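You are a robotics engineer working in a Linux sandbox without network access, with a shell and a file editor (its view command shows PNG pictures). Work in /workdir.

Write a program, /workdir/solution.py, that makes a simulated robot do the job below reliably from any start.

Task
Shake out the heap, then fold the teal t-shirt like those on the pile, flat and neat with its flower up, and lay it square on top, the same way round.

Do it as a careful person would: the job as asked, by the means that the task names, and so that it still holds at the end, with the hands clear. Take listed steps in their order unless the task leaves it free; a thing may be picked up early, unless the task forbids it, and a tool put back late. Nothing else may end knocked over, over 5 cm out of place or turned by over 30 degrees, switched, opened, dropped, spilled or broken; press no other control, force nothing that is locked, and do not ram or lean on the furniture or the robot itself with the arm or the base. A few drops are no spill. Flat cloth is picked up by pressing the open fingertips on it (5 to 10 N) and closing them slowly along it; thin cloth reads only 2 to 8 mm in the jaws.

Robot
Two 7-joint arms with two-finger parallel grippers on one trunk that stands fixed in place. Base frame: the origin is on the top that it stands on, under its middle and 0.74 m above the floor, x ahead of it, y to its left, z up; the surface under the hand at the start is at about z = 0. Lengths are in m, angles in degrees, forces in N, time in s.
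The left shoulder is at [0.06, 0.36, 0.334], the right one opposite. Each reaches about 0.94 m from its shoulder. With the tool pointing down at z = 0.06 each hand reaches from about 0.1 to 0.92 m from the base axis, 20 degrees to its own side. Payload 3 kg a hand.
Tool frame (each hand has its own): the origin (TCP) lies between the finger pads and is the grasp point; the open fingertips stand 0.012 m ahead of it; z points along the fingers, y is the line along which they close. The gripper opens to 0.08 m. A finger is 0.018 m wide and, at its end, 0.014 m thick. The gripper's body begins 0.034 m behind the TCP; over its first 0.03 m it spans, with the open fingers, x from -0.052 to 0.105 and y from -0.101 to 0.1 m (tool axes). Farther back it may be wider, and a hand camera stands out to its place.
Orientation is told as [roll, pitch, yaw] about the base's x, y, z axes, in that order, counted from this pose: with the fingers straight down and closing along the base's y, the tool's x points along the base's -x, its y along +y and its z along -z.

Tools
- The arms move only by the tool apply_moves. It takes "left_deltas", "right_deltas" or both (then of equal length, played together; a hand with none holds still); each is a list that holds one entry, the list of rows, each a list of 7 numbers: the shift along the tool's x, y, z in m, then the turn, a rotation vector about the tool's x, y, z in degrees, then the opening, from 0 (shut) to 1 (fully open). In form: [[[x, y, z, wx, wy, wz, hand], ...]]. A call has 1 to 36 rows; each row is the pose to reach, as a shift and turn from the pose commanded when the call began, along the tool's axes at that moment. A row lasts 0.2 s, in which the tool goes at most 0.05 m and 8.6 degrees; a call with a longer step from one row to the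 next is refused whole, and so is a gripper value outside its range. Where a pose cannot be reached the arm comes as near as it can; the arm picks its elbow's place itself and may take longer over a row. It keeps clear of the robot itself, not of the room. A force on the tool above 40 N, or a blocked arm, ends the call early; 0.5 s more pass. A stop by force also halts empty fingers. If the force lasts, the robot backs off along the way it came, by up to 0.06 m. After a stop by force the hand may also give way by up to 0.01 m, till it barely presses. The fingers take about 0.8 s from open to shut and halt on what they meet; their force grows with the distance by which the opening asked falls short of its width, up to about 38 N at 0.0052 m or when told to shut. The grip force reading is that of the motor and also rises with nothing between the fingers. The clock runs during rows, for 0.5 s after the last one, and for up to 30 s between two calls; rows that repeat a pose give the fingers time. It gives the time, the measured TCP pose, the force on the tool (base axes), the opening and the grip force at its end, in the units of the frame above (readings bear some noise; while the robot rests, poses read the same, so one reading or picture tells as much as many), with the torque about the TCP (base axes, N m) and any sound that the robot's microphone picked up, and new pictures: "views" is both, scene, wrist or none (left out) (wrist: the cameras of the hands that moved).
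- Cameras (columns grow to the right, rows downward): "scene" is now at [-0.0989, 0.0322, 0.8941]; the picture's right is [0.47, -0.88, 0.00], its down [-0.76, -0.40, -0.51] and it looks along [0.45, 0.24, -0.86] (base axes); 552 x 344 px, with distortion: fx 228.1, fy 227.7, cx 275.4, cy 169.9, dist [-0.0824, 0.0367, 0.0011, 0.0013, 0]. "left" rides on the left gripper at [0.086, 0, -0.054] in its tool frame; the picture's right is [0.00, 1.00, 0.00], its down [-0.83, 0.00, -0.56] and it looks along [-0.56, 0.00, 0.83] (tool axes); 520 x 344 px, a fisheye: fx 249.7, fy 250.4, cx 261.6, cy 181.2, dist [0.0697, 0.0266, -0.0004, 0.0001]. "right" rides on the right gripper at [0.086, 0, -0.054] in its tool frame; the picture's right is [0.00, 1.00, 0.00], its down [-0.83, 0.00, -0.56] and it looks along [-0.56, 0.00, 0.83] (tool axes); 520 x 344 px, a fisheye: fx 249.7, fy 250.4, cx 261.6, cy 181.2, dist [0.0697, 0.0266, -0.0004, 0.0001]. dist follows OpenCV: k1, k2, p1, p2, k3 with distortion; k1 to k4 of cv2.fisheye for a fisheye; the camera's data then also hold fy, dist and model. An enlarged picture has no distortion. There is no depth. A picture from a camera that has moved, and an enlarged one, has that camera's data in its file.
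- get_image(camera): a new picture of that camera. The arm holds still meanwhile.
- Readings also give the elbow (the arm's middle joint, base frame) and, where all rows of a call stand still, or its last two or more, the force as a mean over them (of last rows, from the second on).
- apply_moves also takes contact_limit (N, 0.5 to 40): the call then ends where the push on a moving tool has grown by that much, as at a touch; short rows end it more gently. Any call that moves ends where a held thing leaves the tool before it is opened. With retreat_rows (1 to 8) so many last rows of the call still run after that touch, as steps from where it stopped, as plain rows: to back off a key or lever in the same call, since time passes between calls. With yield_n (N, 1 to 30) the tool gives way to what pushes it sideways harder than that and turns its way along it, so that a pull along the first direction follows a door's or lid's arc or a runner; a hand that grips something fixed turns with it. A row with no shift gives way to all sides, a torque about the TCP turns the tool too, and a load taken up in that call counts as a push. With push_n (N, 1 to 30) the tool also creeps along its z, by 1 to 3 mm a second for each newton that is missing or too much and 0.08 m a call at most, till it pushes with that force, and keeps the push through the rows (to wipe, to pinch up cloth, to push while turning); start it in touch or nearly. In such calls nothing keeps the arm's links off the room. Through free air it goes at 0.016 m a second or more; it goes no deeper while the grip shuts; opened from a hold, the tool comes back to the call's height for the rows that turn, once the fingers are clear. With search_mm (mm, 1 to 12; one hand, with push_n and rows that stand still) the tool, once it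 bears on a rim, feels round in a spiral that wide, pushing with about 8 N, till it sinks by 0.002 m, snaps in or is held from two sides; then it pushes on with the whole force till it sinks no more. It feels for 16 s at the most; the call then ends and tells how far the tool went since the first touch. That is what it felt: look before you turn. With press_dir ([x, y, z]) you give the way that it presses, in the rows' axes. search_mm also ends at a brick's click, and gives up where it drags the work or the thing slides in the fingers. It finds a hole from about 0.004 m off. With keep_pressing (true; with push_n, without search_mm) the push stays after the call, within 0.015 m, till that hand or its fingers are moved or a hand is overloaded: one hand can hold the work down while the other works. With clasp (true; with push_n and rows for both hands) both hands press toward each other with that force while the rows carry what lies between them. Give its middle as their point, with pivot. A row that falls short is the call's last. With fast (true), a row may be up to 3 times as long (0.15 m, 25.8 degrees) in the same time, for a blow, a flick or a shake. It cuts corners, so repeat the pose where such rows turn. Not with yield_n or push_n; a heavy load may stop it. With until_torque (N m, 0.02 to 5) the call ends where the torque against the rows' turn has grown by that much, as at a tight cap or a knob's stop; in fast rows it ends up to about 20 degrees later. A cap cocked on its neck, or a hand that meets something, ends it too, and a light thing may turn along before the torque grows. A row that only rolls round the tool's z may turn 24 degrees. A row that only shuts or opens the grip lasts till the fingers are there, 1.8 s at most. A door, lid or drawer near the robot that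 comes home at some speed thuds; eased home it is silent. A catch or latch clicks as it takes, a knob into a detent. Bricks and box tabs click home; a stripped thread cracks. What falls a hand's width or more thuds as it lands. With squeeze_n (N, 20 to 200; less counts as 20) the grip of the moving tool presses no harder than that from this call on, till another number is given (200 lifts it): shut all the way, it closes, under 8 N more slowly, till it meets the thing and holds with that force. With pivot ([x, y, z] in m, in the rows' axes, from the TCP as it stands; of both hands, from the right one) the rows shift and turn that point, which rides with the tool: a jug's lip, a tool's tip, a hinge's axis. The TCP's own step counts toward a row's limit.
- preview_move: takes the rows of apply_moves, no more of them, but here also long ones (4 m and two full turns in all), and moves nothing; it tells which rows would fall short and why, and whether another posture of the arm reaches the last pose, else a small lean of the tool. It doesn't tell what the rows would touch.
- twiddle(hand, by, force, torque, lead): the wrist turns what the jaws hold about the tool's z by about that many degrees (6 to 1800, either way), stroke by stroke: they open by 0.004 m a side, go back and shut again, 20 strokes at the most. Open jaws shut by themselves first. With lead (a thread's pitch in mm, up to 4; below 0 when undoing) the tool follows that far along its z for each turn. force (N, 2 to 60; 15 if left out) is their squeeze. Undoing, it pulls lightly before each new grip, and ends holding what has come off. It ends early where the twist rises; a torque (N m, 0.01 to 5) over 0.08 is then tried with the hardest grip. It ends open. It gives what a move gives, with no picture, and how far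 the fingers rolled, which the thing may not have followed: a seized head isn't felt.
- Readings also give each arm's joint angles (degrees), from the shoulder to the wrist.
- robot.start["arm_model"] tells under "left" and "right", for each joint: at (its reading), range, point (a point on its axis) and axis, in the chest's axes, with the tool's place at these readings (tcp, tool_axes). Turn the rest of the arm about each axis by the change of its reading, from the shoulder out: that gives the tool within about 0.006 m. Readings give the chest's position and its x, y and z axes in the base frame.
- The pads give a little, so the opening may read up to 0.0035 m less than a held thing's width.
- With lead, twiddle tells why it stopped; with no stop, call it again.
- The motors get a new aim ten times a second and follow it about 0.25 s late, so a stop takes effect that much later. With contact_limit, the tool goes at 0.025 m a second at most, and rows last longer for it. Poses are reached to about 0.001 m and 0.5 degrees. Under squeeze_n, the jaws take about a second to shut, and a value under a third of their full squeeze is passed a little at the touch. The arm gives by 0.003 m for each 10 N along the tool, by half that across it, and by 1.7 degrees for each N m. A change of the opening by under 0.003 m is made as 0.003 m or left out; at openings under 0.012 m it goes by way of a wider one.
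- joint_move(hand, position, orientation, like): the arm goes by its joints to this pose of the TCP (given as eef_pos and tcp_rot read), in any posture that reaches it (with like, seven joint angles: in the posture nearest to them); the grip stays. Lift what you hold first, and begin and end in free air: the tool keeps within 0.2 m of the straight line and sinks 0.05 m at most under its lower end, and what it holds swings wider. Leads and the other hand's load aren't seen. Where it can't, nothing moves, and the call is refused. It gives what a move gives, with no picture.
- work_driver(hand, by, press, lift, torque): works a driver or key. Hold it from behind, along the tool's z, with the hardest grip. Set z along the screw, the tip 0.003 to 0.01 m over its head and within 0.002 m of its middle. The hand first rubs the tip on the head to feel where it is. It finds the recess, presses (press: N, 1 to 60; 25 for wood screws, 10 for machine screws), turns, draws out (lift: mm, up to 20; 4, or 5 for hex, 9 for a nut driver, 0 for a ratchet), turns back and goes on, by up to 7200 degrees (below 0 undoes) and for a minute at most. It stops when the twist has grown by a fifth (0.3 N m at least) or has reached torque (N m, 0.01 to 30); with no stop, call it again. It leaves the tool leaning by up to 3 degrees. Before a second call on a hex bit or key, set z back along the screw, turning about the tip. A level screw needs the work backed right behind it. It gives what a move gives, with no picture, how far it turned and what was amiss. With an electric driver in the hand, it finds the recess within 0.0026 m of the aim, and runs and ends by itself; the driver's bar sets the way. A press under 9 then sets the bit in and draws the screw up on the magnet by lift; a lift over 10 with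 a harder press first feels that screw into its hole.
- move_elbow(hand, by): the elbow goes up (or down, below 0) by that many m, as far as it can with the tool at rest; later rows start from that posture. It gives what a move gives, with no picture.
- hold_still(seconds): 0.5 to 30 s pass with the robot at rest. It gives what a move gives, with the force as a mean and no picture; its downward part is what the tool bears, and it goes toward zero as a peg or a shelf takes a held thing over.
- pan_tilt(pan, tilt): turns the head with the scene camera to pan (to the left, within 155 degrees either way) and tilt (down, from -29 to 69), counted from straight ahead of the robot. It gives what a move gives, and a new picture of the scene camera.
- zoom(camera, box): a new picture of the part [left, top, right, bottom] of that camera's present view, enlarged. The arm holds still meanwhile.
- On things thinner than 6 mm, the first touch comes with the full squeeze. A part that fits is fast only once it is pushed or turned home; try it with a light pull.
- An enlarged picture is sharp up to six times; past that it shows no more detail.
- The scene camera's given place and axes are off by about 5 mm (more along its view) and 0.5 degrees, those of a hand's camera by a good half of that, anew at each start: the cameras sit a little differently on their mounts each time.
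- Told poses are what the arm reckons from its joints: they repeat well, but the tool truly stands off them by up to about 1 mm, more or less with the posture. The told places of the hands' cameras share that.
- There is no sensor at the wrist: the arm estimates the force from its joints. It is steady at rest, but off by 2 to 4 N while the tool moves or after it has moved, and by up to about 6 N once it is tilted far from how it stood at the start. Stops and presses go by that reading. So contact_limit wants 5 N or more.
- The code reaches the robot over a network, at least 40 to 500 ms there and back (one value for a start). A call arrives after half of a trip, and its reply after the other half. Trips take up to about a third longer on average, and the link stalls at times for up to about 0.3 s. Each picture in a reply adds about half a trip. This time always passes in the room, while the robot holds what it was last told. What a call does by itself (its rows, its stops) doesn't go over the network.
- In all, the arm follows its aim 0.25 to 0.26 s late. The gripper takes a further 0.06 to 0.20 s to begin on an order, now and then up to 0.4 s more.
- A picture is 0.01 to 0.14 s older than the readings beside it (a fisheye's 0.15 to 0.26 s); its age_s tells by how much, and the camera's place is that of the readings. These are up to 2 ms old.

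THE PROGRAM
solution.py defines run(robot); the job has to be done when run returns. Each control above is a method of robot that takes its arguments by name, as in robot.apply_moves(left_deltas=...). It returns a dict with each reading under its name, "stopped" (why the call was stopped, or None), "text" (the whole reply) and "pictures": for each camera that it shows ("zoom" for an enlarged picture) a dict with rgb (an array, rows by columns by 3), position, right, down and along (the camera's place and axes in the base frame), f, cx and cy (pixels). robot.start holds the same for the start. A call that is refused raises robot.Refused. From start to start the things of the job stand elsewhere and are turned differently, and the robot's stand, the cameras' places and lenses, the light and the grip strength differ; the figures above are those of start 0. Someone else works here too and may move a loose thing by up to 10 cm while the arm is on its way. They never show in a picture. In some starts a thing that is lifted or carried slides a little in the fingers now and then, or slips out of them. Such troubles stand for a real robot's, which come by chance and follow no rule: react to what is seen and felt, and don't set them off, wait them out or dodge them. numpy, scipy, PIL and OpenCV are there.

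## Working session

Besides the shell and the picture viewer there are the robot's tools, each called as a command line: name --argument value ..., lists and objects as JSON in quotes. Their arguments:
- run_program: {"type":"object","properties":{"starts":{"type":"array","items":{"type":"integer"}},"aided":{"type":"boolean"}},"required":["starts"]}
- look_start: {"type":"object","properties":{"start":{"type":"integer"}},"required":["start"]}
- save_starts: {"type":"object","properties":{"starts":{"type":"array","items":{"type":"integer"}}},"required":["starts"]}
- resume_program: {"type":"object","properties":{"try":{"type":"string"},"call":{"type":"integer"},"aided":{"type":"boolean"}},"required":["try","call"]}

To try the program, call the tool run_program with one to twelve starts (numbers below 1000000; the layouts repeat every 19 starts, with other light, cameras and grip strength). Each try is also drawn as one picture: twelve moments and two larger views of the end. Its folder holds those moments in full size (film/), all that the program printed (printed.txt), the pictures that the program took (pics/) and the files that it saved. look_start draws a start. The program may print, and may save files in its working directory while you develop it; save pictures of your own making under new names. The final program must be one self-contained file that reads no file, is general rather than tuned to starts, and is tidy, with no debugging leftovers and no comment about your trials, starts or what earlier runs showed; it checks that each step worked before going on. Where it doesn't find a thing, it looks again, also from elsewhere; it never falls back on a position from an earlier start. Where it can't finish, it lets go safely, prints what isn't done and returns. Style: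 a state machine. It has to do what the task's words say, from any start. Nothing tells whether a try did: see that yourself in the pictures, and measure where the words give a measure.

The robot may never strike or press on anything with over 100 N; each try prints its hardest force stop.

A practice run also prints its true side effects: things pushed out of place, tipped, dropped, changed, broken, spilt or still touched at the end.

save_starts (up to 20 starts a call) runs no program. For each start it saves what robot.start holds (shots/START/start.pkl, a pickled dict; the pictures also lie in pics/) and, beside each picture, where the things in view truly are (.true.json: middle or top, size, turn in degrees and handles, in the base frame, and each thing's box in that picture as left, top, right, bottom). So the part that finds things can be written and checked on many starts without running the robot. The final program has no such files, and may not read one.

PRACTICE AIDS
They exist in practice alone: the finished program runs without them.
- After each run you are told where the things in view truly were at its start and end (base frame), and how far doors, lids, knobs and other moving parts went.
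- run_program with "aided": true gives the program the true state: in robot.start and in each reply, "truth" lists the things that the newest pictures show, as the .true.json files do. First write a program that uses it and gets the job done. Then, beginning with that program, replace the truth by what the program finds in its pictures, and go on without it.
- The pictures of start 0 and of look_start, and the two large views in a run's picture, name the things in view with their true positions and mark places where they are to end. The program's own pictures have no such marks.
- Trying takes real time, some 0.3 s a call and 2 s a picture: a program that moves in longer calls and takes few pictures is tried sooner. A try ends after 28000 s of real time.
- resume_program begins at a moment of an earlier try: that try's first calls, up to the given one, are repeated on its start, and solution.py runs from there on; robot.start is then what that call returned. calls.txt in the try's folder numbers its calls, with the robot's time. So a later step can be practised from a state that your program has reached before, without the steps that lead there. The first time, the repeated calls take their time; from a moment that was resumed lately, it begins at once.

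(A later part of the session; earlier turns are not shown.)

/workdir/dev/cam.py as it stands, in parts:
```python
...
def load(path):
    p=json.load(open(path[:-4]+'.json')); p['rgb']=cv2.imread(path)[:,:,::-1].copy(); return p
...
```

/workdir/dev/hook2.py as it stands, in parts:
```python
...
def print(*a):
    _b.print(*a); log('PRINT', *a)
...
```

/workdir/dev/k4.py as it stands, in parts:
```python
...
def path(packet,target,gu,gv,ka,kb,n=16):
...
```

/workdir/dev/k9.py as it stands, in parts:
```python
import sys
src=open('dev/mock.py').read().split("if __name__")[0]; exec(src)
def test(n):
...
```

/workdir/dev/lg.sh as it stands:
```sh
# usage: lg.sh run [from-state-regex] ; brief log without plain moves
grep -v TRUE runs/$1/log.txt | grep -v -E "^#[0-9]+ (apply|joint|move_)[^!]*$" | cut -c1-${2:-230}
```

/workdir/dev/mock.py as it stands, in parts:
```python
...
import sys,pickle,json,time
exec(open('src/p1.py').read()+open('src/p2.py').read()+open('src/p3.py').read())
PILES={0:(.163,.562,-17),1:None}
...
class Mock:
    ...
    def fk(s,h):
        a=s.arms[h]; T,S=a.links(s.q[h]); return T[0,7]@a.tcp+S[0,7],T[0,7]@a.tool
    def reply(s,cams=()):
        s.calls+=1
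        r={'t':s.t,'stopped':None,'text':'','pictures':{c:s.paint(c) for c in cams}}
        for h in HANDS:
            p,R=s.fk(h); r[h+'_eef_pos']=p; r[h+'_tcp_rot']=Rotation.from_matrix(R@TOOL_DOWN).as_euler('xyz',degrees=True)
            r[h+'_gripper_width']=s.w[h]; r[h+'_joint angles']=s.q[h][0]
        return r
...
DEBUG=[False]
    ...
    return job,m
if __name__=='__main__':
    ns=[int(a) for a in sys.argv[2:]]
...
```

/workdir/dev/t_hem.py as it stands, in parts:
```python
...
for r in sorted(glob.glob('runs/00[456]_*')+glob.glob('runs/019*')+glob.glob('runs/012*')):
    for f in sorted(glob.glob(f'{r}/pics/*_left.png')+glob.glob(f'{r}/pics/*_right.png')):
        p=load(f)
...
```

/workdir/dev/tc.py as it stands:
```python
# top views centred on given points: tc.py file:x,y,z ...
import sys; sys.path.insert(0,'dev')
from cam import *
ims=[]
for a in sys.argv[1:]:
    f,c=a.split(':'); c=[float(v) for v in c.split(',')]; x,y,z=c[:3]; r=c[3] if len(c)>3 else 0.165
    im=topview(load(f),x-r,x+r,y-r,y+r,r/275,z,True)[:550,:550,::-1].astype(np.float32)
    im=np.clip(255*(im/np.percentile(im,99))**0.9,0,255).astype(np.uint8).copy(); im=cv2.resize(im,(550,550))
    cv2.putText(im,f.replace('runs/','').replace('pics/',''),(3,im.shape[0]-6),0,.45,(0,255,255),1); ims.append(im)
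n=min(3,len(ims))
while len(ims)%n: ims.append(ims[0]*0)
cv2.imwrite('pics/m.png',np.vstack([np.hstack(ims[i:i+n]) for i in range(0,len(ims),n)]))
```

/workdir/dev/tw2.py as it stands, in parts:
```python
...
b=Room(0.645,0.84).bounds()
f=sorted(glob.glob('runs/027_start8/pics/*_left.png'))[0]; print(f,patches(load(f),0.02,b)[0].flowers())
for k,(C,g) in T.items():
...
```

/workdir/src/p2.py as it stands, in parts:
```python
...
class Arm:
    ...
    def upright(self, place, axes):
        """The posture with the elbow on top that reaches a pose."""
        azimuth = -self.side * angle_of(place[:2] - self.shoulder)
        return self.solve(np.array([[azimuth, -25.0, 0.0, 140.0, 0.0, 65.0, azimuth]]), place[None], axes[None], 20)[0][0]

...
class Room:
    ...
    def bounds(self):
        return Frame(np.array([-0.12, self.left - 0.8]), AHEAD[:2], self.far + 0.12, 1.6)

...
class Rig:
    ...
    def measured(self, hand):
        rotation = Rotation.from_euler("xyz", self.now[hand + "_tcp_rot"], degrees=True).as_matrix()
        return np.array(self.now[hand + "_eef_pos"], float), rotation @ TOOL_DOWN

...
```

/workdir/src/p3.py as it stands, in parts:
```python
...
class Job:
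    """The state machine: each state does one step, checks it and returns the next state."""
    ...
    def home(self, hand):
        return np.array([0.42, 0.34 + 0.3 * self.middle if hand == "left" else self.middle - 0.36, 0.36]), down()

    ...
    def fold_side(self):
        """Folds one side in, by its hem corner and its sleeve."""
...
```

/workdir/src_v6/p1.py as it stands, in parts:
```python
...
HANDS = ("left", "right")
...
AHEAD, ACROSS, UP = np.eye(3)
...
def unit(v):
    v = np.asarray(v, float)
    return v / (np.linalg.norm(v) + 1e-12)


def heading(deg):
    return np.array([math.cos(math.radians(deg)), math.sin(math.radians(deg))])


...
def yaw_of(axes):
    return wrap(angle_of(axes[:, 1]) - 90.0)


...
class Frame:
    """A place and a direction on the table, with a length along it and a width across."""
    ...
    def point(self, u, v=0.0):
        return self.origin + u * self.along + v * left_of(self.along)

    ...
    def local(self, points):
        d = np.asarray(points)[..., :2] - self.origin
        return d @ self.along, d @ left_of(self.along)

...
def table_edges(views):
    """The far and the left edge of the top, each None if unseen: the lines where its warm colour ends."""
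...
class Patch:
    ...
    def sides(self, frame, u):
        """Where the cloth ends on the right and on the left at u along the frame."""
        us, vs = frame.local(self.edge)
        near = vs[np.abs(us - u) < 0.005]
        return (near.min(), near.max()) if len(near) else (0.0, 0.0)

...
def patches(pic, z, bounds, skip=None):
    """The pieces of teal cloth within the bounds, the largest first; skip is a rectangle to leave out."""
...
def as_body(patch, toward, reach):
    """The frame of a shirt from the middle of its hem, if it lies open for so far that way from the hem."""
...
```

```bash
cd /workdir; sh dev/lg.sh 031_start42 170 | head -40; ls runs/031_start42/pics/*.png | head -20
```

```text
STATE survey after call 0 wall 0
   table_edges [0.65, 0.865]
   table_edges [0.655, 0.865]
   as_folded [None, None, 0.0, 0.022]
   as_folded [None, None, 0.0, 0.022]
   as_folded [None, None, 0.0, 0.022]
   as_folded [None, None, 0.0, 0.022]
   as_folded [None, None, 0.0, 0.03]
   as_folded ['Frame([0.005, 0.586] -9deg 0.228x0.186)', [0.071, 0.577], 44.033, 0.038]
   as_folded ['Frame([-0.013, 0.589] -9deg 0.250x0.203)', [0.059, 0.579], 52.853, 0.046]
   as_folded [None, None, 0.0, 0.022]
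   as_folded [None, None, 0.0, 0.022]
   as_folded [None, None, 0.0, 0.022]
   as_folded [None, None, 0.0, 0.022]
PRINT survey: the pile is not to be seen
STATE recover after call 59 wall 134
STATE survey after call 60 wall 136
   table_edges [0.65, 0.865]
   table_edges [0.655, 0.87]
   as_folded [None, None, 0.0, 0.022]
   as_folded [None, None, 0.0, 0.022]
   as_folded [None, None, 0.0, 0.022]
   as_folded [None, None, 0.0, 0.022]
   as_folded [None, None, 0.0, 0.03]
   as_folded ['Frame([0.005, 0.586] -9deg 0.228x0.185)', [0.071, 0.577], 44.399, 0.038]
   as_folded ['Frame([-0.013, 0.589] -9deg 0.249x0.203)', [0.058, 0.58], 53.286, 0.046]
   as_folded [None, None, 0.0, 0.022]
   as_folded [None, None, 0.0, 0.022]
   as_folded [None, None, 0.0, 0.022]
   as_folded [None, None, 0.0, 0.022]
PRINT survey: the pile is not to be seen
STATE recover after call 116 wall 260
STATE survey after call 117 wall 261
   table_edges [0.65, 0.865]
   table_edges [0.655, 0.865]
   as_folded [None, None, 0.0, 0.022]
   as_folded [None, None, 0.0, 0.022]
   as_folded [None, None, 0.0, 0.022]
   as_folded [None, None, 0.0, 0.022]
   as_folded [None, None, 0.0, 0.03]
runs/031_start42/pics/000_left.png
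runs/031_start42/pics/000_right.png
runs/031_start42/pics/000_scene.png
runs/031_start42/pics/005_scene.png
runs/031_start42/pics/006_scene.png
runs/031_start42/pics/008_left.png
runs/031_start42/pics/012_left.png
runs/031_start42/pics/015_left.png
runs/031_start42/pics/019_left.png
runs/031_start42/pics/023_left.png
runs/031_start42/pics/027_right.png
runs/031_start42/pics/031_right.png
runs/031_start42/pics/035_right.png
runs/031_start42/pics/039_right.png
runs/031_start42/pics/043_right.png
runs/031_start42/pics/046_right.png
runs/031_start42/pics/050_right.png
runs/031_start42/pics/054_right.png
runs/031_start42/pics/057_right.png
runs/031_start42/pics/061_left.png
```

```bash
cd /workdir; for r in 40 45 47 49 44; do ls runs/031_start$r/pics/*.png | tail -9 | sed 's/.*pics.//' | tr '\n' ' '; echo; done
```

```text
086_left.png 099_right.png 112_right.png 118_left.png 118_right.png 126_right.png 129_left.png 142_left.png 144_scene.png 
098_right.png 114_right.png 131_right.png 144_right.png 155_right.png 161_left.png 161_right.png 168_right.png 170_scene.png 
148_right.png 163_right.png 173_right.png 178_left.png 178_right.png 185_right.png 188_right.png 200_right.png 202_scene.png 
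089_right.png 107_right.png 123_right.png 136_right.png 148_right.png 153_left.png 153_right.png 160_left.png 163_scene.png 
046_zoom.png 060_right.png 064_right.png 079_right.png 096_right.png 111_right.png 128_right.png 140_right.png 142_scene.png 
```

```bash
cd /workdir; R=runs/031_start; python3 dev/tc.py ${R}45/pics/131_right.png:0.47,-0.18,0.005,0.27 ${R}45/pics/155_right.png:0.47,-0.18,0.01,0.27 ${R}45/pics/168_right.png:0.52,-0.18,0.02,0.18 ${R}49/pics/123_right.png:0.47,0,0.005,0.27 ${R}49/pics/148_right.png:0.47,0,0.01,0.27 ${R}49/pics/160_left.png:0.51,0,0.02,0.18; cp pics/m.png pics/m2.png; python3 dev/tc.py ${R}40/pics/112_right.png:0.47,0,0.01,0.27 ${R}40/pics/126_right.png:0.49,0,0.02,0.18 ${R}40/pics/142_left.png:0.22,0.52,0.06,0.18 ${R}47/pics/173_right.png:0.47,-0.12,0.01,0.27 ${R}47/pics/185_right.png:0.5,-0.11,0.02,0.18 ${R}47/pics/200_right.png:0.24,0.2,0.06,0.18
```

```text
(no output)
```

View /workdir/pics/m2.png

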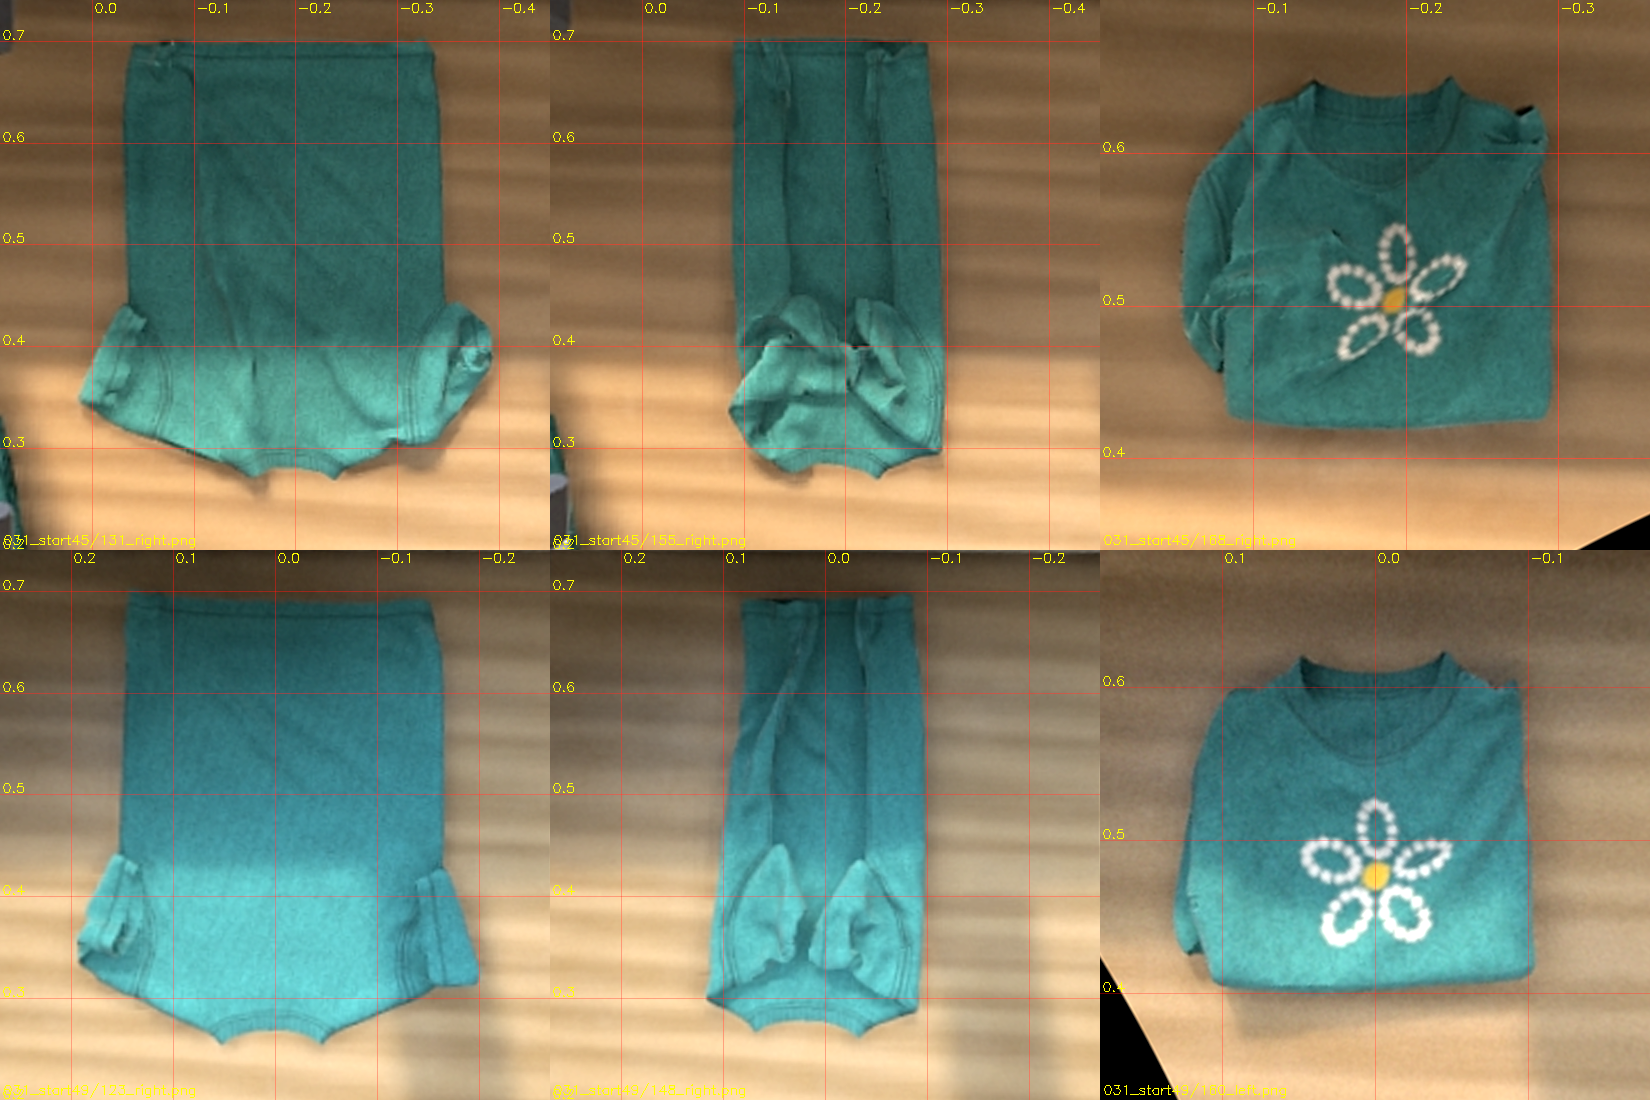

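View /workdir/pics/m.png

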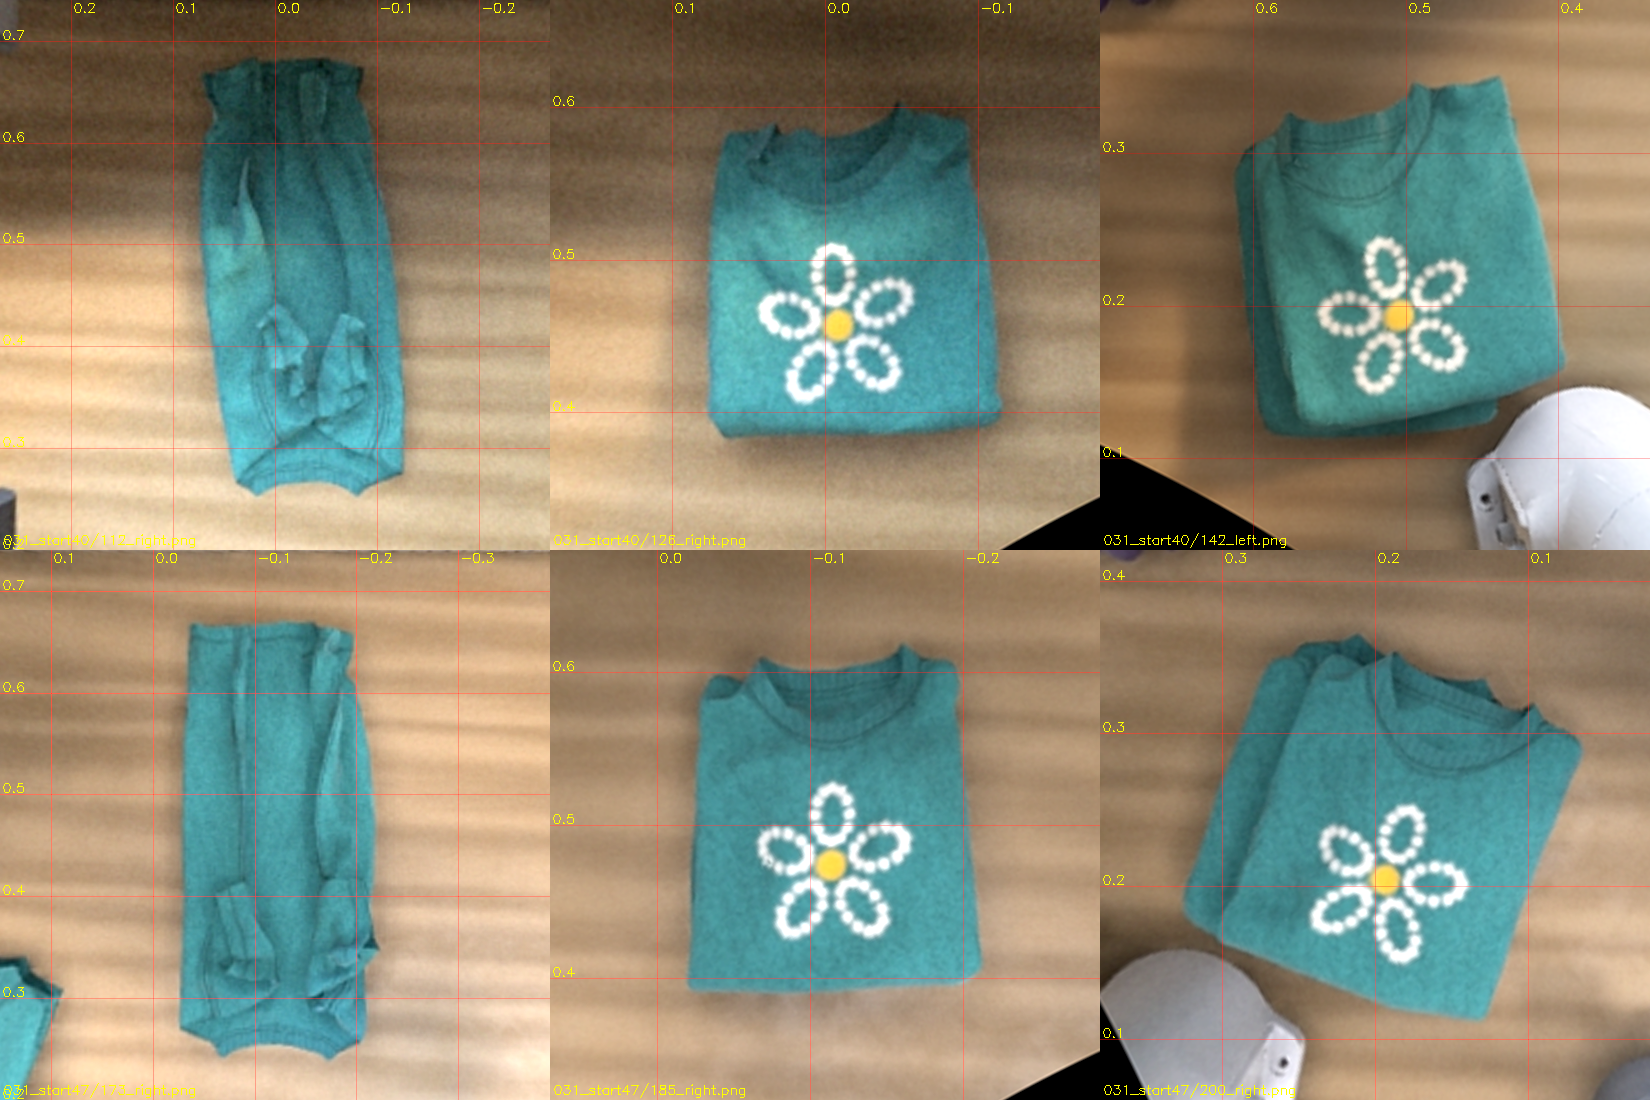

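```bash
cd /workdir; for r in 40 47; do echo == $r; sed -n '/STATE tow/,$p' runs/031_start$r/log.txt | cut -c1-330; done; for r in 45 49 47; do echo == $r; sed -n '/STATE fold_side/,/STATE check_packet/p' runs/031_start$r/log.txt | grep -E "STATE|pinch|let_go|n=12|PRINT" | cut -c1-260; done
```

```text
== 40
STATE tow after call 104 wall 1254
   pinch {'left': [[0.401, 0.056, 0.019], 28.79, [-0.162, -0.242, -0.957]]}
#105 apply n=6 t=246.9 w=1262 | l 0.410 0.075 0.084 F -0.9 1.8 1.3 w 0.0448 q 27 14 10 144 35 25 33
#106 apply n=3 t=249.0 w=1275 | l 0.403 0.062 0.032 F -2.5 2.3 1.3 w 0.0448 q 27 24 14 142 40 18 28
#107 apply n=12 t=252.1 w=1306 | l 0.410 0.044 0.025 F -2.0 2.1 6.0 w 0.0048 q 28 26 13 138 38 18 31
#108 apply n=36 t=260.1 w=1404 | l 0.153 0.559 0.073 F -1.3 1.8 2.3 w 0.0044 q -30 10 -32 157 5 59 -38
#109 apply n=1 t=261.0 w=1415 | l 0.143 0.565 0.071 F 0.0 0.8 2.3 w 0.0044 q -31 12 -33 156 6 60 -41
   let_go {'left': [[0.143, 0.565, 0.074], 38.839, [-0.306, -0.64, -0.705]]}
#110 apply n=1 t=262.3 w=1429 | l 0.143 0.565 0.071 F -0.6 1.0 2.2 w 0.0396 q -31 12 -33 156 6 60 -41
#111 apply n=3 t=263.6 w=1435 | l 0.164 0.610 0.121 F -1.1 0.7 1.6 w 0.0396 q -31 7 -35 148 2 71 -39
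#112 apply n=7 t=265.9 w=1438 | l 0.419 0.340 0.358 F -1.1 0.5 -0.7 w 0.0796 q -4 -35 7 148 4 67 -0
STATE check_stack after call 112 wall 1438
#113 apply n=5 t=267.6 w=1440 | l 0.279 0.489 0.338 F -0.5 -0.9 0.4 w 0.0796 q -9 -47 -8 157 -20 87 -39
#114 TRUE {"corners":[[0.12,0.566,0.064],[0.157,0.393,0.044],[0.347,0.441,0.07],[0.308,0.602,0.049]],"top_z":0.076,"own_corners":[[0.321,0.533,0.058],[0.306,0.491,0.052],[0.267,0.495,0.047],[0.186,0.57,0.049]],"lies_open":0.26,"neck":[0.324,0.531,0.062]}
#115 apply n=4 t=269.5 w=1444 | l 0.419 0.340 0.357 F -1.3 0.2 0.8 w 0.0796 q -4 -35 6 148 4 67 0
PRINT check_stack: the packet sticks out beyond the pile
#116 TRUE {"corners":[[0.12,0.566,0.064],[0.157,0.393,0.044],[0.347,0.441,0.07],[0.308,0.602,0.049]],"top_z":0.076,"own_corners":[[0.321,0.533,0.058],[0.306,0.491,0.052],[0.267,0.495,0.047],[0.186,0.57,0.049]],"lies_open":0.26,"neck":[0.324,0.531,0.062]}
DEV STOP
PRINT The shirt lies folded on the pile.
== 47
STATE tow after call 155 wall 1872
   pinch {'left': [[0.408, -0.033, 0.02], 28.436, [-0.382, -0.344, -0.858]]}
#156 apply n=7 t=384.7 w=1878 | l 0.435 -0.008 0.077 F -1.2 0.1 -1.7 w 0.0446 q 18 27 20 126 34 40 35
#157 apply n=3 t=386.0 w=1882 | l 0.415 -0.025 0.033 F 0.5 2.1 -0.4 w 0.0446 q 20 34 22 125 35 34 34
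#158 apply n=12 t=389.1 w=1909 | l 0.418 -0.047 0.021 F -1.9 4.9 8.5 w 0.0046 q 22 37 21 122 34 33 35
#159 apply n=19 t=393.6 w=1956 | l 0.187 0.286 0.072 F 2.3 0.6 0.9 w 0.0043 q 1 2 15 170 18 54 11
   let_go {'left': [[0.191, 0.287, 0.074], 9.191, [-0.726, -0.056, -0.686]]}
#160 apply n=1 t=394.9 w=1968 | l 0.188 0.286 0.072 F 1.9 1.0 0.7 w 0.0403 q 1 2 14 170 18 54 11
#161 apply n=3 t=396.2 w=1977 | l 0.238 0.290 0.120 F 2.2 0.8 -2.6 w 0.0403 q -1 -4 12 163 13 67 12
#162 apply n=6 t=398.4 w=1985 | l 0.417 0.300 0.358 F 0.7 0.1 -2.7 w 0.0799 q -1 -35 9 148 5 67 5
STATE check_stack after call 162 wall 1985
#163 apply n=10 t=401.2 w=1988 | r 0.314 0.096 0.329 F -2.0 -0.9 1.8 w 0.0799 q -2 -14 53 133 54 57 79
#164 TRUE {"corners":[[0.103,0.13,0.051],[0.287,0.062,0.04],[0.348,0.231,0.05],[0.16,0.302,0.058]],"top_z":0.072,"own_corners":[[0.305,0.183,0.051],[0.253,0.096,0.029],[0.222,0.162,0.047],[0.268,0.214,0.052]],"lies_open":0.27,"neck":[0.323,0.143,0.04]}
#165 apply n=9 t=404.1 w=1994 | r 0.421 -0.491 0.360 F -2.1 -0.3 0.0 w 0.0799 q -21 -30 0 144 1 66 -21
PRINT check_stack: the packet sticks out beyond the pile
#166 TRUE {"corners":[[0.103,0.13,0.051],[0.287,0.062,0.04],[0.348,0.231,0.05],[0.16,0.302,0.058]],"top_z":0.072,"own_corners":[[0.305,0.183,0.051],[0.253,0.096,0.029],[0.222,0.162,0.047],[0.268,0.214,0.052]],"lies_open":0.27,"neck":[0.323,0.143,0.04]}
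DEV STOP
PRINT The shirt lies folded on the pile.
== 45
STATE fold_side after call 105 wall 1370
   pinch {'left': [[0.381, -0.381, 0.014], -22.454, [0.316, -0.131, -0.94]], 'right': [[0.656, -0.327, 0.014], -22.454, [0.316, -0.131, -0.94]]}
#108 apply n=12 t=263.8 w=1405 | l 0.382 -0.372 0.017 F -1.9 -2.4 7.4 w 0.0030 q 60 68 13 63 -39 41 69 | r 0.663 -0.316 0.016 F -1.9 -0.6 9.0 w 0.0025 q 7 39 -7 119 -48 5 73
   let_go {'left': [[0.377, -0.221, 0.025], -22.454, [0.316, -0.131, -0.94]], 'right': [[0.653, -0.235, 0.025], -22.454, [0.316, -0.131, -0.94]]}
STATE fold_side after call 116 wall 1461
   pinch {'left': [[0.648, -0.039, 0.014], 13.546, [0.333, 0.08, -0.94]], 'right': [[0.371, -0.001, 0.015], 157.546, [0.594, -0.246, -0.766]]}
#119 apply n=12 t=288.1 w=1501 | l 0.651 -0.049 0.017 F 1.6 0.6 7.3 w 0.0028 q 35 52 1 91 -35 28 79 | r 0.370 -0.010 0.018 F 0.5 4.0 7.6 w 0.0030 q 11 40 45 135 -96 63 -25
   let_go {'left': [[0.651, -0.13, 0.025], 13.546, [0.333, 0.08, -0.94]], 'right': [[0.375, -0.159, 0.025], 157.546, [0.594, -0.246, -0.766]]}
STATE fold_half after call 126 wall 1554
   pinch {'left': [[0.305, -0.11, 0.016], -103.454, [0.085, -0.02, -0.996]], 'right': [[0.303, -0.276, 0.019], -43.454, [-0.311, 0.399, -0.863]]}
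#129 apply n=12 t=312.9 w=1592 | l 0.316 -0.114 0.016 F -1.6 1.7 7.9 w 0.0037 q 46 34 12 127 -34 19 -16 | r 0.312 -0.269 0.019 F -0.2 -0.7 5.8 w 0.0035 q -8 15 19 162 52 28 2
#130 apply n=12 t=316.0 w=1617 | l 0.340 -0.109 0.253 F 1.5 -0.7 -0.4 w 0.0037 q 32 4 28 127 -8 46 -38 | r 0.338 -0.274 0.254 F 0.2 -0.5 1.5 w 0.0035 q -10 -30 13 159 31 74 27
#131 apply n=12 t=319.3 w=1648 | l 0.564 -0.104 0.034 F -0.4 -0.4 4.7 w 0.0037 q 46 45 -5 102 -72 19 6 | r 0.569 -0.271 0.035 F -0.4 1.6 1.3 w 0.0035 q -14 30 24 133 59 12 -15
   let_go {'left': [[0.565, -0.105, 0.036], -106.244, [0.572, -0.02, -0.82]], 'right': [[0.569, -0.271, 0.036], -37.244, [0.162, 0.399, -0.903]]}
STATE check_packet after call 134 wall 1752
== 49
STATE fold_side after call 97 wall 1369
   pinch {'left': [[0.356, -0.183, 0.014], -14.098, [0.332, -0.083, -0.94]], 'right': [[0.65, -0.151, 0.014], -14.098, [0.332, -0.083, -0.94]]}
#100 apply n=12 t=248.2 w=1404 | l 0.356 -0.174 0.018 F -1.4 -0.5 9.0 w 0.0037 q 48 40 12 114 -63 24 100 | r 0.652 -0.140 0.017 F -1.1 -2.6 8.5 w 0.0022 q 20 42 -2 113 -50 12 80
   let_go {'left': [[0.362, -0.029, 0.025], -14.098, [0.332, -0.083, -0.94]], 'right': [[0.654, -0.058, 0.025], -14.098, [0.332, -0.083, -0.94]]}
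STATE fold_side after call 108 wall 1474
   pinch {'left': [[0.661, 0.144, 0.014], 9.902, [0.337, 0.059, -0.94]], 'right': [[0.369, 0.181, 0.015], 177.902, [0.642, -0.024, -0.766]]}
#111 apply n=12 t=274.0 w=1518 | l 0.664 0.134 0.017 F 1.3 1.0 7.2 w 0.0022 q 23 43 -5 112 -40 11 68 | r 0.364 0.169 0.019 F -1.2 2.1 9.5 w 0.0033 q 32 49 37 112 -96 58 -43
   let_go {'left': [[0.657, 0.039, 0.025], 9.902, [0.337, 0.059, -0.94]], 'right': [[0.364, 0.048, 0.025], 177.902, [0.642, -0.024, -0.766]]}
STATE fold_half after call 118 wall 1598
   pinch {'left': [[0.298, 0.099, 0.018], -107.098, [0.157, 0.223, -0.962]], 'right': [[0.292, -0.073, 0.019], -62.098, [-0.276, 0.654, -0.704]]}
#121 apply n=12 t=303.1 w=1639 | l 0.308 0.097 0.017 F -0.4 0.6 5.7 w 0.0030 q 36 20 7 152 -60 21 -5 | r 0.305 -0.070 0.019 F 0.7 -1.3 7.0 w 0.0030 q 15 24 22 149 93 35 4
   let_go {'left': [[0.577, 0.085, 0.036], -108.08, [0.4, 0.223, -0.889]], 'right': [[0.571, -0.087, 0.036], -57.037, [0.113, 0.654, -0.748]]}
STATE check_packet after call 126 wall 1733
== 47
STATE fold_side after call 109 wall 1359
   pinch {'left': [[0.346, -0.289, 0.014], -10.796, [0.336, -0.064, -0.94]], 'right': [[0.636, -0.26, 0.014], -22.796, [0.315, -0.133, -0.94]]}
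#112 apply n=12 t=271.5 w=1402 | l 0.344 -0.279 0.018 F -0.5 -2.1 7.9 w 0.0040 q 54 51 15 93 -52 35 95 | r 0.641 -0.247 0.016 F -2.7 -4.3 8.6 w 0.0063 q 7 38 -0 119 -62 11 89
   let_go {'left': [[0.344, -0.188, 0.025], -10.796, [0.336, -0.064, -0.94]], 'right': [[0.635, -0.18, 0.025], -22.796, [0.315, -0.133, -0.94]]}
STATE fold_side after call 119 wall 1504
   pinch {'left': [[0.63, 0.019, 0.014], 1.204, [0.342, 0.007, -0.94]], 'right': [[0.339, 0.063, 0.013], 13.204, [0.169, 0.04, -0.985]]}
#122 apply n=12 t=298.4 w=1537 | l 0.632 0.009 0.017 F 0.2 4.7 7.9 w 0.0030 q 34 46 -4 106 -35 14 66 | r 0.341 0.052 0.015 F 0.4 -0.1 8.7 w 0.0026 q 33 32 16 133 -61 16 92
   let_go {'left': [[0.632, -0.08, 0.025], 1.204, [0.342, 0.007, -0.94]], 'right': [[0.342, -0.111, 0.025], 13.204, [0.169, 0.04, -0.985]]}
STATE fold_half after call 132 wall 1612
   pinch {'left': [[0.267, -0.047, 0.016], -88.796, [0.087, 0.002, -0.996]], 'right': [[0.26, -0.19, 0.019], -43.796, [-0.468, 0.534, -0.704]]}
#135 apply n=12 t=329.7 w=1647 | l 0.279 -0.048 0.017 F -3.4 1.9 7.3 w 0.0036 q 46 27 10 140 -41 13 7 | r 0.270 -0.183 0.025 F 0.0 -0.6 1.2 w 0.0000 q -0 19 20 159 62 41 1
   let_go {'left': [[0.279, -0.048, 0.017], -88.991, [0.087, -0.0, -0.996]], 'right': [[0.27, -0.183, 0.025], -43.813, [-0.47, 0.537, -0.7]]}
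PRINT fold_half: a pinch came up empty
STATE fold_half after call 138 wall 1727
   pinch {'left': [[0.271, -0.042, 0.016], -88.796, [0.087, 0.002, -0.996]], 'right': [[0.262, -0.189, 0.019], -43.796, [-0.468, 0.534, -0.704]]}
#144 apply n=12 t=355.2 w=1771 | l 0.283 -0.042 0.016 F -0.5 1.5 7.0 w 0.0033 q 41 28 14 140 -46 14 10 | r 0.272 -0.184 0.022 F 0.6 -1.8 2.0 w 0.0017 q 2 19 18 159 63 41 0
#145 apply n=12 t=358.3 w=1796 | l 0.307 -0.041 0.252 F 1.8 0.4 -1.9 w 0.0033 q 26 -9 34 141 1 44 -30 | r 0.297 -0.188 0.255 F 1.3 0.4 -0.5 w 0.0017 q -0 -27 13 160 44 80 30
   let_go {'left': [[0.551, -0.046, 0.036], -88.724, [0.342, 0.002, -0.94]], 'right': [[0.554, -0.193, 0.036], -37.588, [-0.053, 0.534, -0.844]]}
STATE check_packet after call 149 wall 1852
```

```bash
cd /workdir; cat dev/cam.py | head -40; cat > dev/sf.py <<'E'
# side-fold errors: sf.py run flat after1 after2 pilewidth far left
import sys; sys.path.insert(0,'dev')
from cam import load, topview
exec(open('src/p1.py').read()+open('src/p2.py').read())
def pat(run,f):
    import glob
    pic=load(glob.glob(f'runs/{run}/pics/{f}_*.png')[0]); ps=patches(pic,0.006,Frame(np.array([0.1,0.]),AHEAD[:2],0.64,1.3)); return min([p for p in ps if p.area>0.05],key=lambda p:-p.area)
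def show(run,fs,w):
    P=[pat(run,f) for f in fs]; sh=as_body(P[0],[-1,0],0.2)
    us,vs=sh.local(P[0].edge); n=vs[us>sh.length-0.025]; n=(n.min()+n.max())/2; sh.along=unit(sh.point(sh.length,n)-sh.origin)
    U=np.array([0.03,0.1,0.17,0.24,0.28,0.32,0.36,0.385])
    print(run,'L %.3f'%sh.length,'crease %.3f'%(w/2))
    for p,name in zip(P,('flat','one ','two ')):
        S=np.array([p.sides(sh,u) for u in U]); print('  ',name,'first',np.round(1000*S[:,1]).astype(int),'second',np.round(-1000*S[:,0]).astype(int))
if __name__=='__main__':
    show(sys.argv[1],sys.argv[2].split(','),float(sys.argv[3]))
E
python3 dev/sf.py 031_start40 086,099,112 0.177; python3 dev/sf.py 031_start45 131,144,155 0.187;  python3 dev/sf.py 031_start49 123,136,148 0.187; python3 dev/sf.py 031_start44 128,140 0.179; ls runs/031_start47/pics/1[2-7]*.png runs/028_start2/pics/*.png runs/028_start7/pics/2*.png | sed 's/.*pics.//' | tr '\n' ' '
```

```text
import numpy as np, cv2, json
def project(pic,P):
    P=np.asarray(P,float); d=P-np.asarray(pic['position'])
    x,y,z=d@np.asarray(pic['right']),d@np.asarray(pic['down']),d@np.asarray(pic['along'])
    k=pic.get('dist'); fx=pic['f']; fy=pic.get('fy',fx)
    if pic.get('model')=='fisheye':
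        r=np.hypot(x,y)+1e-12; th=np.arctan2(r,z); t2=th*th
        s=th*(1+t2*(k[0]+t2*(k[1]+t2*(k[2]+t2*k[3]))))/r
        u,v=x*s,y*s
    else:
        z=np.maximum(z,1e-6); u,v=x/z,y/z
        if k is not None:
            r2=np.minimum(u*u+v*v,9); s=1+r2*(k[0]+r2*(k[1]+r2*k[4]))
            u,v=u*s+2*k[2]*u*v+k[3]*(r2+2*u*u),v*s+k[2]*(r2+2*v*v)+2*k[3]*u*v
    return np.stack([fx*u+pic['cx'],fy*v+pic['cy']],-1)
def rays(pic,uv):
    uv=np.asarray(uv,float).reshape(-1,1,2); fx=pic['f']; fy=pic.get('fy',fx)
    K=np.array([[fx,0,pic['cx']],[0,fy,pic['cy']],[0,0,1.]]); k=pic.get('dist')
    if pic.get('model')=='fisheye': n=cv2.fisheye.undistortPoints(uv,K,np.array(k,float))
    else: n=cv2.undistortPoints(uv,K,None if k is None else np.array(k,float))
    n=n.reshape(-1,2)
    d=n[:,:1]*np.asarray(pic['right'])+n[:,1:]*np.asarray(pic['down'])+np.asarray(pic['along'])
    return d/np.linalg.norm(d,axis=1,keepdims=True)
def ground(pic,uv,z=0):
    d=rays(pic,uv); c=np.asarray(pic['position']); return c+d*((z-c[2])/d[:,2:])
def load(path):
    p=json.load(open(path[:-4]+'.json')); p['rgb']=cv2.imread(path)[:,:,::-1].copy(); return p
def topview(pic,x0,x1,y0,y1,res=0.001,z=0,grid=False):
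    xs=np.arange(x1,x0,-res); ys=np.arange(y1,y0,-res)
    X,Y=np.meshgrid(xs,ys,indexing='ij'); uv=project(pic,np.stack([X,Y,X*0+z],-1)).astype(np.float32)
    im=cv2.remap(pic['rgb'],uv[...,0],uv[...,1],cv2.INTER_CUBIC)
    if grid:
        for x in np.arange(np.ceil(x0*10),x1*10)/10:
            r=int(round((x1-x)/res)); o=im.copy(); cv2.line(o,(0,r),(im.shape[1],r),(255,0,0),1); im=cv2.addWeighted(im,.7,o,.3,0); cv2.putText(im,'%.1f'%x,(2,r-2),0,.45,(255,255,0),1)
        for y in np.arange(np.ceil(y0*10),y1*10)/10:
            c=int(round((y1-y)/res)); o=im.copy(); cv2.line(o,(c,0),(c,im.shape[0]),(255,0,0),1); im=cv2.addWeighted(im,.7,o,.3,0); cv2.putText(im,'%.1f'%y,(c+2,12),0,.45,(255,255,0),1)
    return im
031_start40 L 0.424 crease 0.088
   flat first [135 151 149 148 194 196 191 147] second [149 159 161 164 200 200 192 133]
   one  first [67 80 89 91 91 89 88 87] second [149 159 160 162 205 204 189 135]
   two  first [ 68  82  96 102 103 105 104 103] second [76 86 88 84 79 75 68 64]
031_start45 L 0.422 crease 0.093
   flat first [148 152 153 152 194 194 169 147] second [149 152 152 151 178 195 180 127]
   one  first [ 96 100 103 102 103 104 102  99] second [148 152 152 152 176 195 182 128]
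   two  first [ 96 100 102 101 102 103 101  98] second [ 94  94  97  97  96  93 105  92]
031_start49 L 0.428 crease 0.093
   flat first [150 157 160 162 177 193 202 140] second [155 152 152 152 171 184 186 156]
   one  first [87 94 97 96 96 97 96 96] second [155 154 151 153 169 182 184 153]
   two  first [78 90 93 97 96 97 96 95] second [ 89  89  97 103 104 108 109 111]
031_start44 L 0.428 crease 0.089
   flat first [152 156 158 157 213 226 191 164] second [148 155 155 156 217 242 197 149]
   one  first [79 82 93 94 94 97 96 95] second [149 157 157 156 217 243 198 148]
000_left.png 000_right.png 000_scene.png 002_scene.png 003_scene.png 005_left.png 009_left.png 012_left.png 015_scene.png 017_right.png 021_right.png 028_scene.png 029_zoom.png 030_left.png 031_left.png 032_zoom.png 040_zoom.png 041_right.png 043_right.png 044_zoom.png 057_left.png 072_left.png 081_scene.png 082_zoom.png 091_left.png 106_left.png 118_left.png 124_left.png 124_right.png 131_right.png 134_left.png 146_left.png 148_scene.png 205_right.png 217_right.png 231_right.png 236_left.png 236_right.png 243_right.png 246_right.png 257_right.png 259_scene.png 120_right.png 136_right.png 148_right.png 163_right.png 173_right.png 178_left.png 178_right.png 
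```

```bash
cd /workdir; cat > dev/rp.py <<'E'
"""replay a planning step with a real picture"""
exec(open('dev/mock.py').read().split("if __name__")[0])
sys.path.insert(0,'dev'); from cam import load
def setup(n,far,left,pile,middle):
    m=Mock(n%19,'N'); job=Job(m); r=job.room; r.far,r.left,r.pile,r.pile_top=far,left,pile,0.042; job.middle=middle
    for h in HANDS:
        m.q[h]=m.arms[h].upright(*job.home(h))[None]; m.cmd[h]=m.fk(h)
    job.rig.now=m.reply(); job.rig.pose={h:job.rig.measured(h) for h in HANDS}; DEBUG[0]=True
    return m,job
def patch_of(job,f,z=0.006): 
    pic=load(f)
    for k in ('position','right','down','along'): pic[k]=np.array(pic[k])
    return patches(pic,z,job.room.bounds(),job.room.pile)[0]
E
cat > /tmp/t.py <<'E'
exec(open('dev/rp.py').read())
m,job=setup(44,0.745,0.545,Frame(np.array([0.099,0.184]),heading(-8),0.217,0.179),-0.135)
job.shirt=Frame(np.array([0.693,-0.144]),heading(-179),0.428,0.312); job.patch=patch_of(job,'runs/031_start44/pics/140_right.png'); job.sides_left=[-1.0]
job.pinch=lambda ways,*a: (print({h:(w[1][0].round(3),yaw_of(w[1][1])) for h,w in ways.items()}),sys.exit())
job.fold_side()
E
python3 /tmp/t.py 2>&1 | cut -c1-400; grep -E "table_edges" runs/031_start4*/log.txt | cut -c1-90; python3 dev/tc.py runs/031_start44/pics/128_right.png:0.45,-0.1,0.005,0.3 runs/031_start44/pics/140_right.png:0.45,-0.1,0.005,0.3 runs/031_start44/pics/111_right.png:0.45,-0.1,0.005,0.3
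```

```text
   why unreachable 20
   why right ok 33 / 70 best 0.087 cost 34.0 {'wall': (0.187, 24), 'own': (0.153, 4), 'mast': (0.23, 14), 'gnd': (0.102, 14)} of 25 [0.366 0.09  0.014]
   why unreachable 29
   why left ok 5 / 70 best 0.01 cost 10.0 {'wall': (0.01, 18), 'own': (0.192, 0), 'mast': (0.327, 2), 'gnd': (0.052, 14)} of 25 [0.649 0.002 0.014]
   why arms [0.463, 0.452, 0.397, 0.337, 0.283, 0.238, 0.203, 0.14, 0.082, 0.025, 0.011, -0.008, 0.013, 0.019, 0.022, 0.013, -0.008, -0.014, -0.011, 0.004, 0.023, 0.05, 0.073, 0.065, 0.058] (np.int64(15), np.int64(24)) [0.61 0.04 0.1 ] [0.36 0.08 0.15]
   why unreachable 14
   why left ok 37 / 70 best 0.039 cost 29.0 {'wall': (0.039, 0), 'own': (0.18, 3), 'mast': (0.217, 13), 'gnd': (0.064, 13)} of 24 [0.366 0.09  0.013]
   why unreachable 26
   why right ok 5 / 70 best 0.01 cost 10.0 {'wall': (0.01, 17), 'own': (0.195, 6), 'mast': (0.365, 7), 'gnd': (0.052, 13)} of 24 [0.649 0.002 0.014]
   why arms [0.463, 0.461, 0.411, 0.364, 0.322, 0.286, 0.243, 0.201, 0.143, 0.103, 0.072, 0.063, 0.071, 0.079, 0.055, 0.036, 0.028, 0.026, 0.014, 0.001, 0.004, 0.022, 0.013, 0.003] (np.int64(24), np.int64(15)) [ 0.39 -0.22  0.14] [ 0.63 -0.17  0.1 ]
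Traceback (most recent call last):
  File "/tmp/t.py", line 5, in <module>
    job.fold_side()
    ~~~~~~~~~~~~~^^
  File "<string>", line 1376, in fold_side
Trouble: there is no room to fold the side
runs/031_start40/log.txt:   table_edges [0.735, 0.835]
runs/031_start40/log.txt:   table_edges [0.735, 0.85]
runs/031_start42/log.txt:   table_edges [0.65, 0.865]
runs/031_start42/log.txt:   table_edges [0.655, 0.865]
runs/031_start42/log.txt:   table_edges [0.65, 0.865]
runs/031_start42/log.txt:   table_edges [0.655, 0.87]
runs/031_start42/log.txt:   table_edges [0.65, 0.865]
runs/031_start42/log.txt:   table_edges [0.655, 0.865]
runs/031_start44/log.txt:   table_edges [0.74, 0.565]
runs/031_start44/log.txt:   table_edges [0.76, 0.56]
runs/031_start45/log.txt:   table_edges [0.75, 0.535]
runs/031_start45/log.txt:   table_edges [0.745, 0.525]
runs/031_start47/log.txt:   table_edges [0.73, 0.535]
runs/031_start47/log.txt:   table_edges [0.73, 0.54]
runs/031_start49/log.txt:   table_edges [0.745, 0.855]
runs/031_start49/log.txt:   table_edges [0.75, 0.86]
```

View /workdir/pics/m.png

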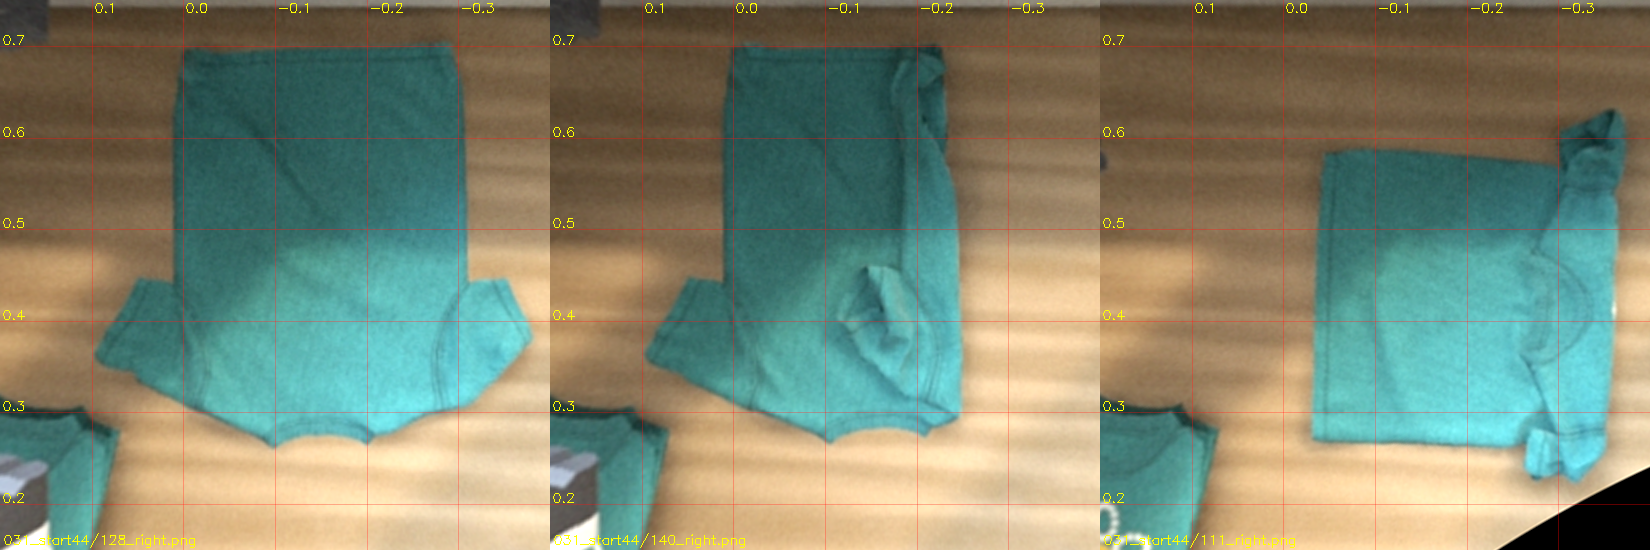

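```bash
cd /workdir; cat > /tmp/t.py <<'E'
exec(open('dev/rp.py').read())
import glob
for run in sorted(glob.glob('runs/031_*')+glob.glob('runs/028_*')):
    out=[]
    for f in sorted(glob.glob(run+'/pics/*_left.png')+glob.glob(run+'/pics/*_right.png')):
        pic=load(f)
        for k in ('position','right','down','along'): pic[k]=np.array(pic[k])
        if pic['position'][2]>0.5 and pic['along'][2]<-0.8 and f.find('000_')<0: out.append((f[-13:-8].strip('s/'),table_edges([pic])[0]))
    print(run,[(a,b and round(b,3)) for a,b in out])
E
python3 /tmp/t.py 2>&1 | cut -c1-400
```

```text
runs/028_start0 [('063_r', 0.755), ('078_r', 0.755), ('092_r', 0.755), ('107_r', 0.755), ('130_r', 0.75), ('149_r', 0.755), ('168_r', 0.755)]
runs/028_start10 [('067_r', 0.755), ('071_r', 0.75), ('088_r', 0.755), ('109_r', 0.75), ('113_r', 0.75), ('132_r', 0.75)]
runs/028_start14 [('059_r', 0.745), ('063_r', 0.745), ('078_r', 0.745), ('137_r', 0.745), ('141_r', 0.745), ('154_r', 0.745)]
runs/028_start15 [('079_', 0.64), ('096_', 0.64), ('138_', 0.64), ('152_', 0.64), ('169_', 0.64), ('180_r', 0.645), ('191_r', 0.645)]
runs/028_start2 [('057_', 0.75), ('072_', 0.75), ('091_', 0.75), ('106_', 0.75), ('118_', 0.75)]
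runs/028_start7 [('066_r', 0.75), ('070_r', 0.75), ('085_r', 0.75), ('108_r', 0.75), ('128_r', 0.745), ('173_r', 0.75), ('176_r', 0.75), ('188_r', 0.75), ('205_r', 0.745), ('217_r', 0.745), ('231_r', 0.745)]
runs/031_start40 [('054_', 0.745), ('069_', 0.745), ('086_', 0.745), ('099_r', 0.75), ('112_r', 0.75)]
runs/031_start42 []
runs/031_start44 [('060_r', 0.745), ('064_r', 0.74), ('079_r', 0.745), ('096_r', 0.745), ('111_r', 0.745), ('128_r', 0.745), ('140_r', 0.74)]
runs/031_start45 [('060_r', 0.75), ('064_r', 0.75), ('081_r', 0.75), ('098_r', 0.745), ('114_r', 0.745), ('131_r', 0.75), ('144_r', 0.745), ('155_r', 0.75)]
runs/031_start47 [('064_r', 0.745), ('068_r', 0.745), ('083_r', 0.745), ('099_r', 0.745), ('116_r', 0.75), ('120_r', 0.75), ('136_r', 0.745), ('148_r', 0.745), ('163_r', 0.745), ('173_r', 0.745)]
runs/031_start49 [('057_r', 0.745), ('072_r', 0.745), ('089_r', 0.745), ('107_r', 0.745), ('123_r', 0.745), ('136_r', 0.745), ('148_r', 0.745)]
```

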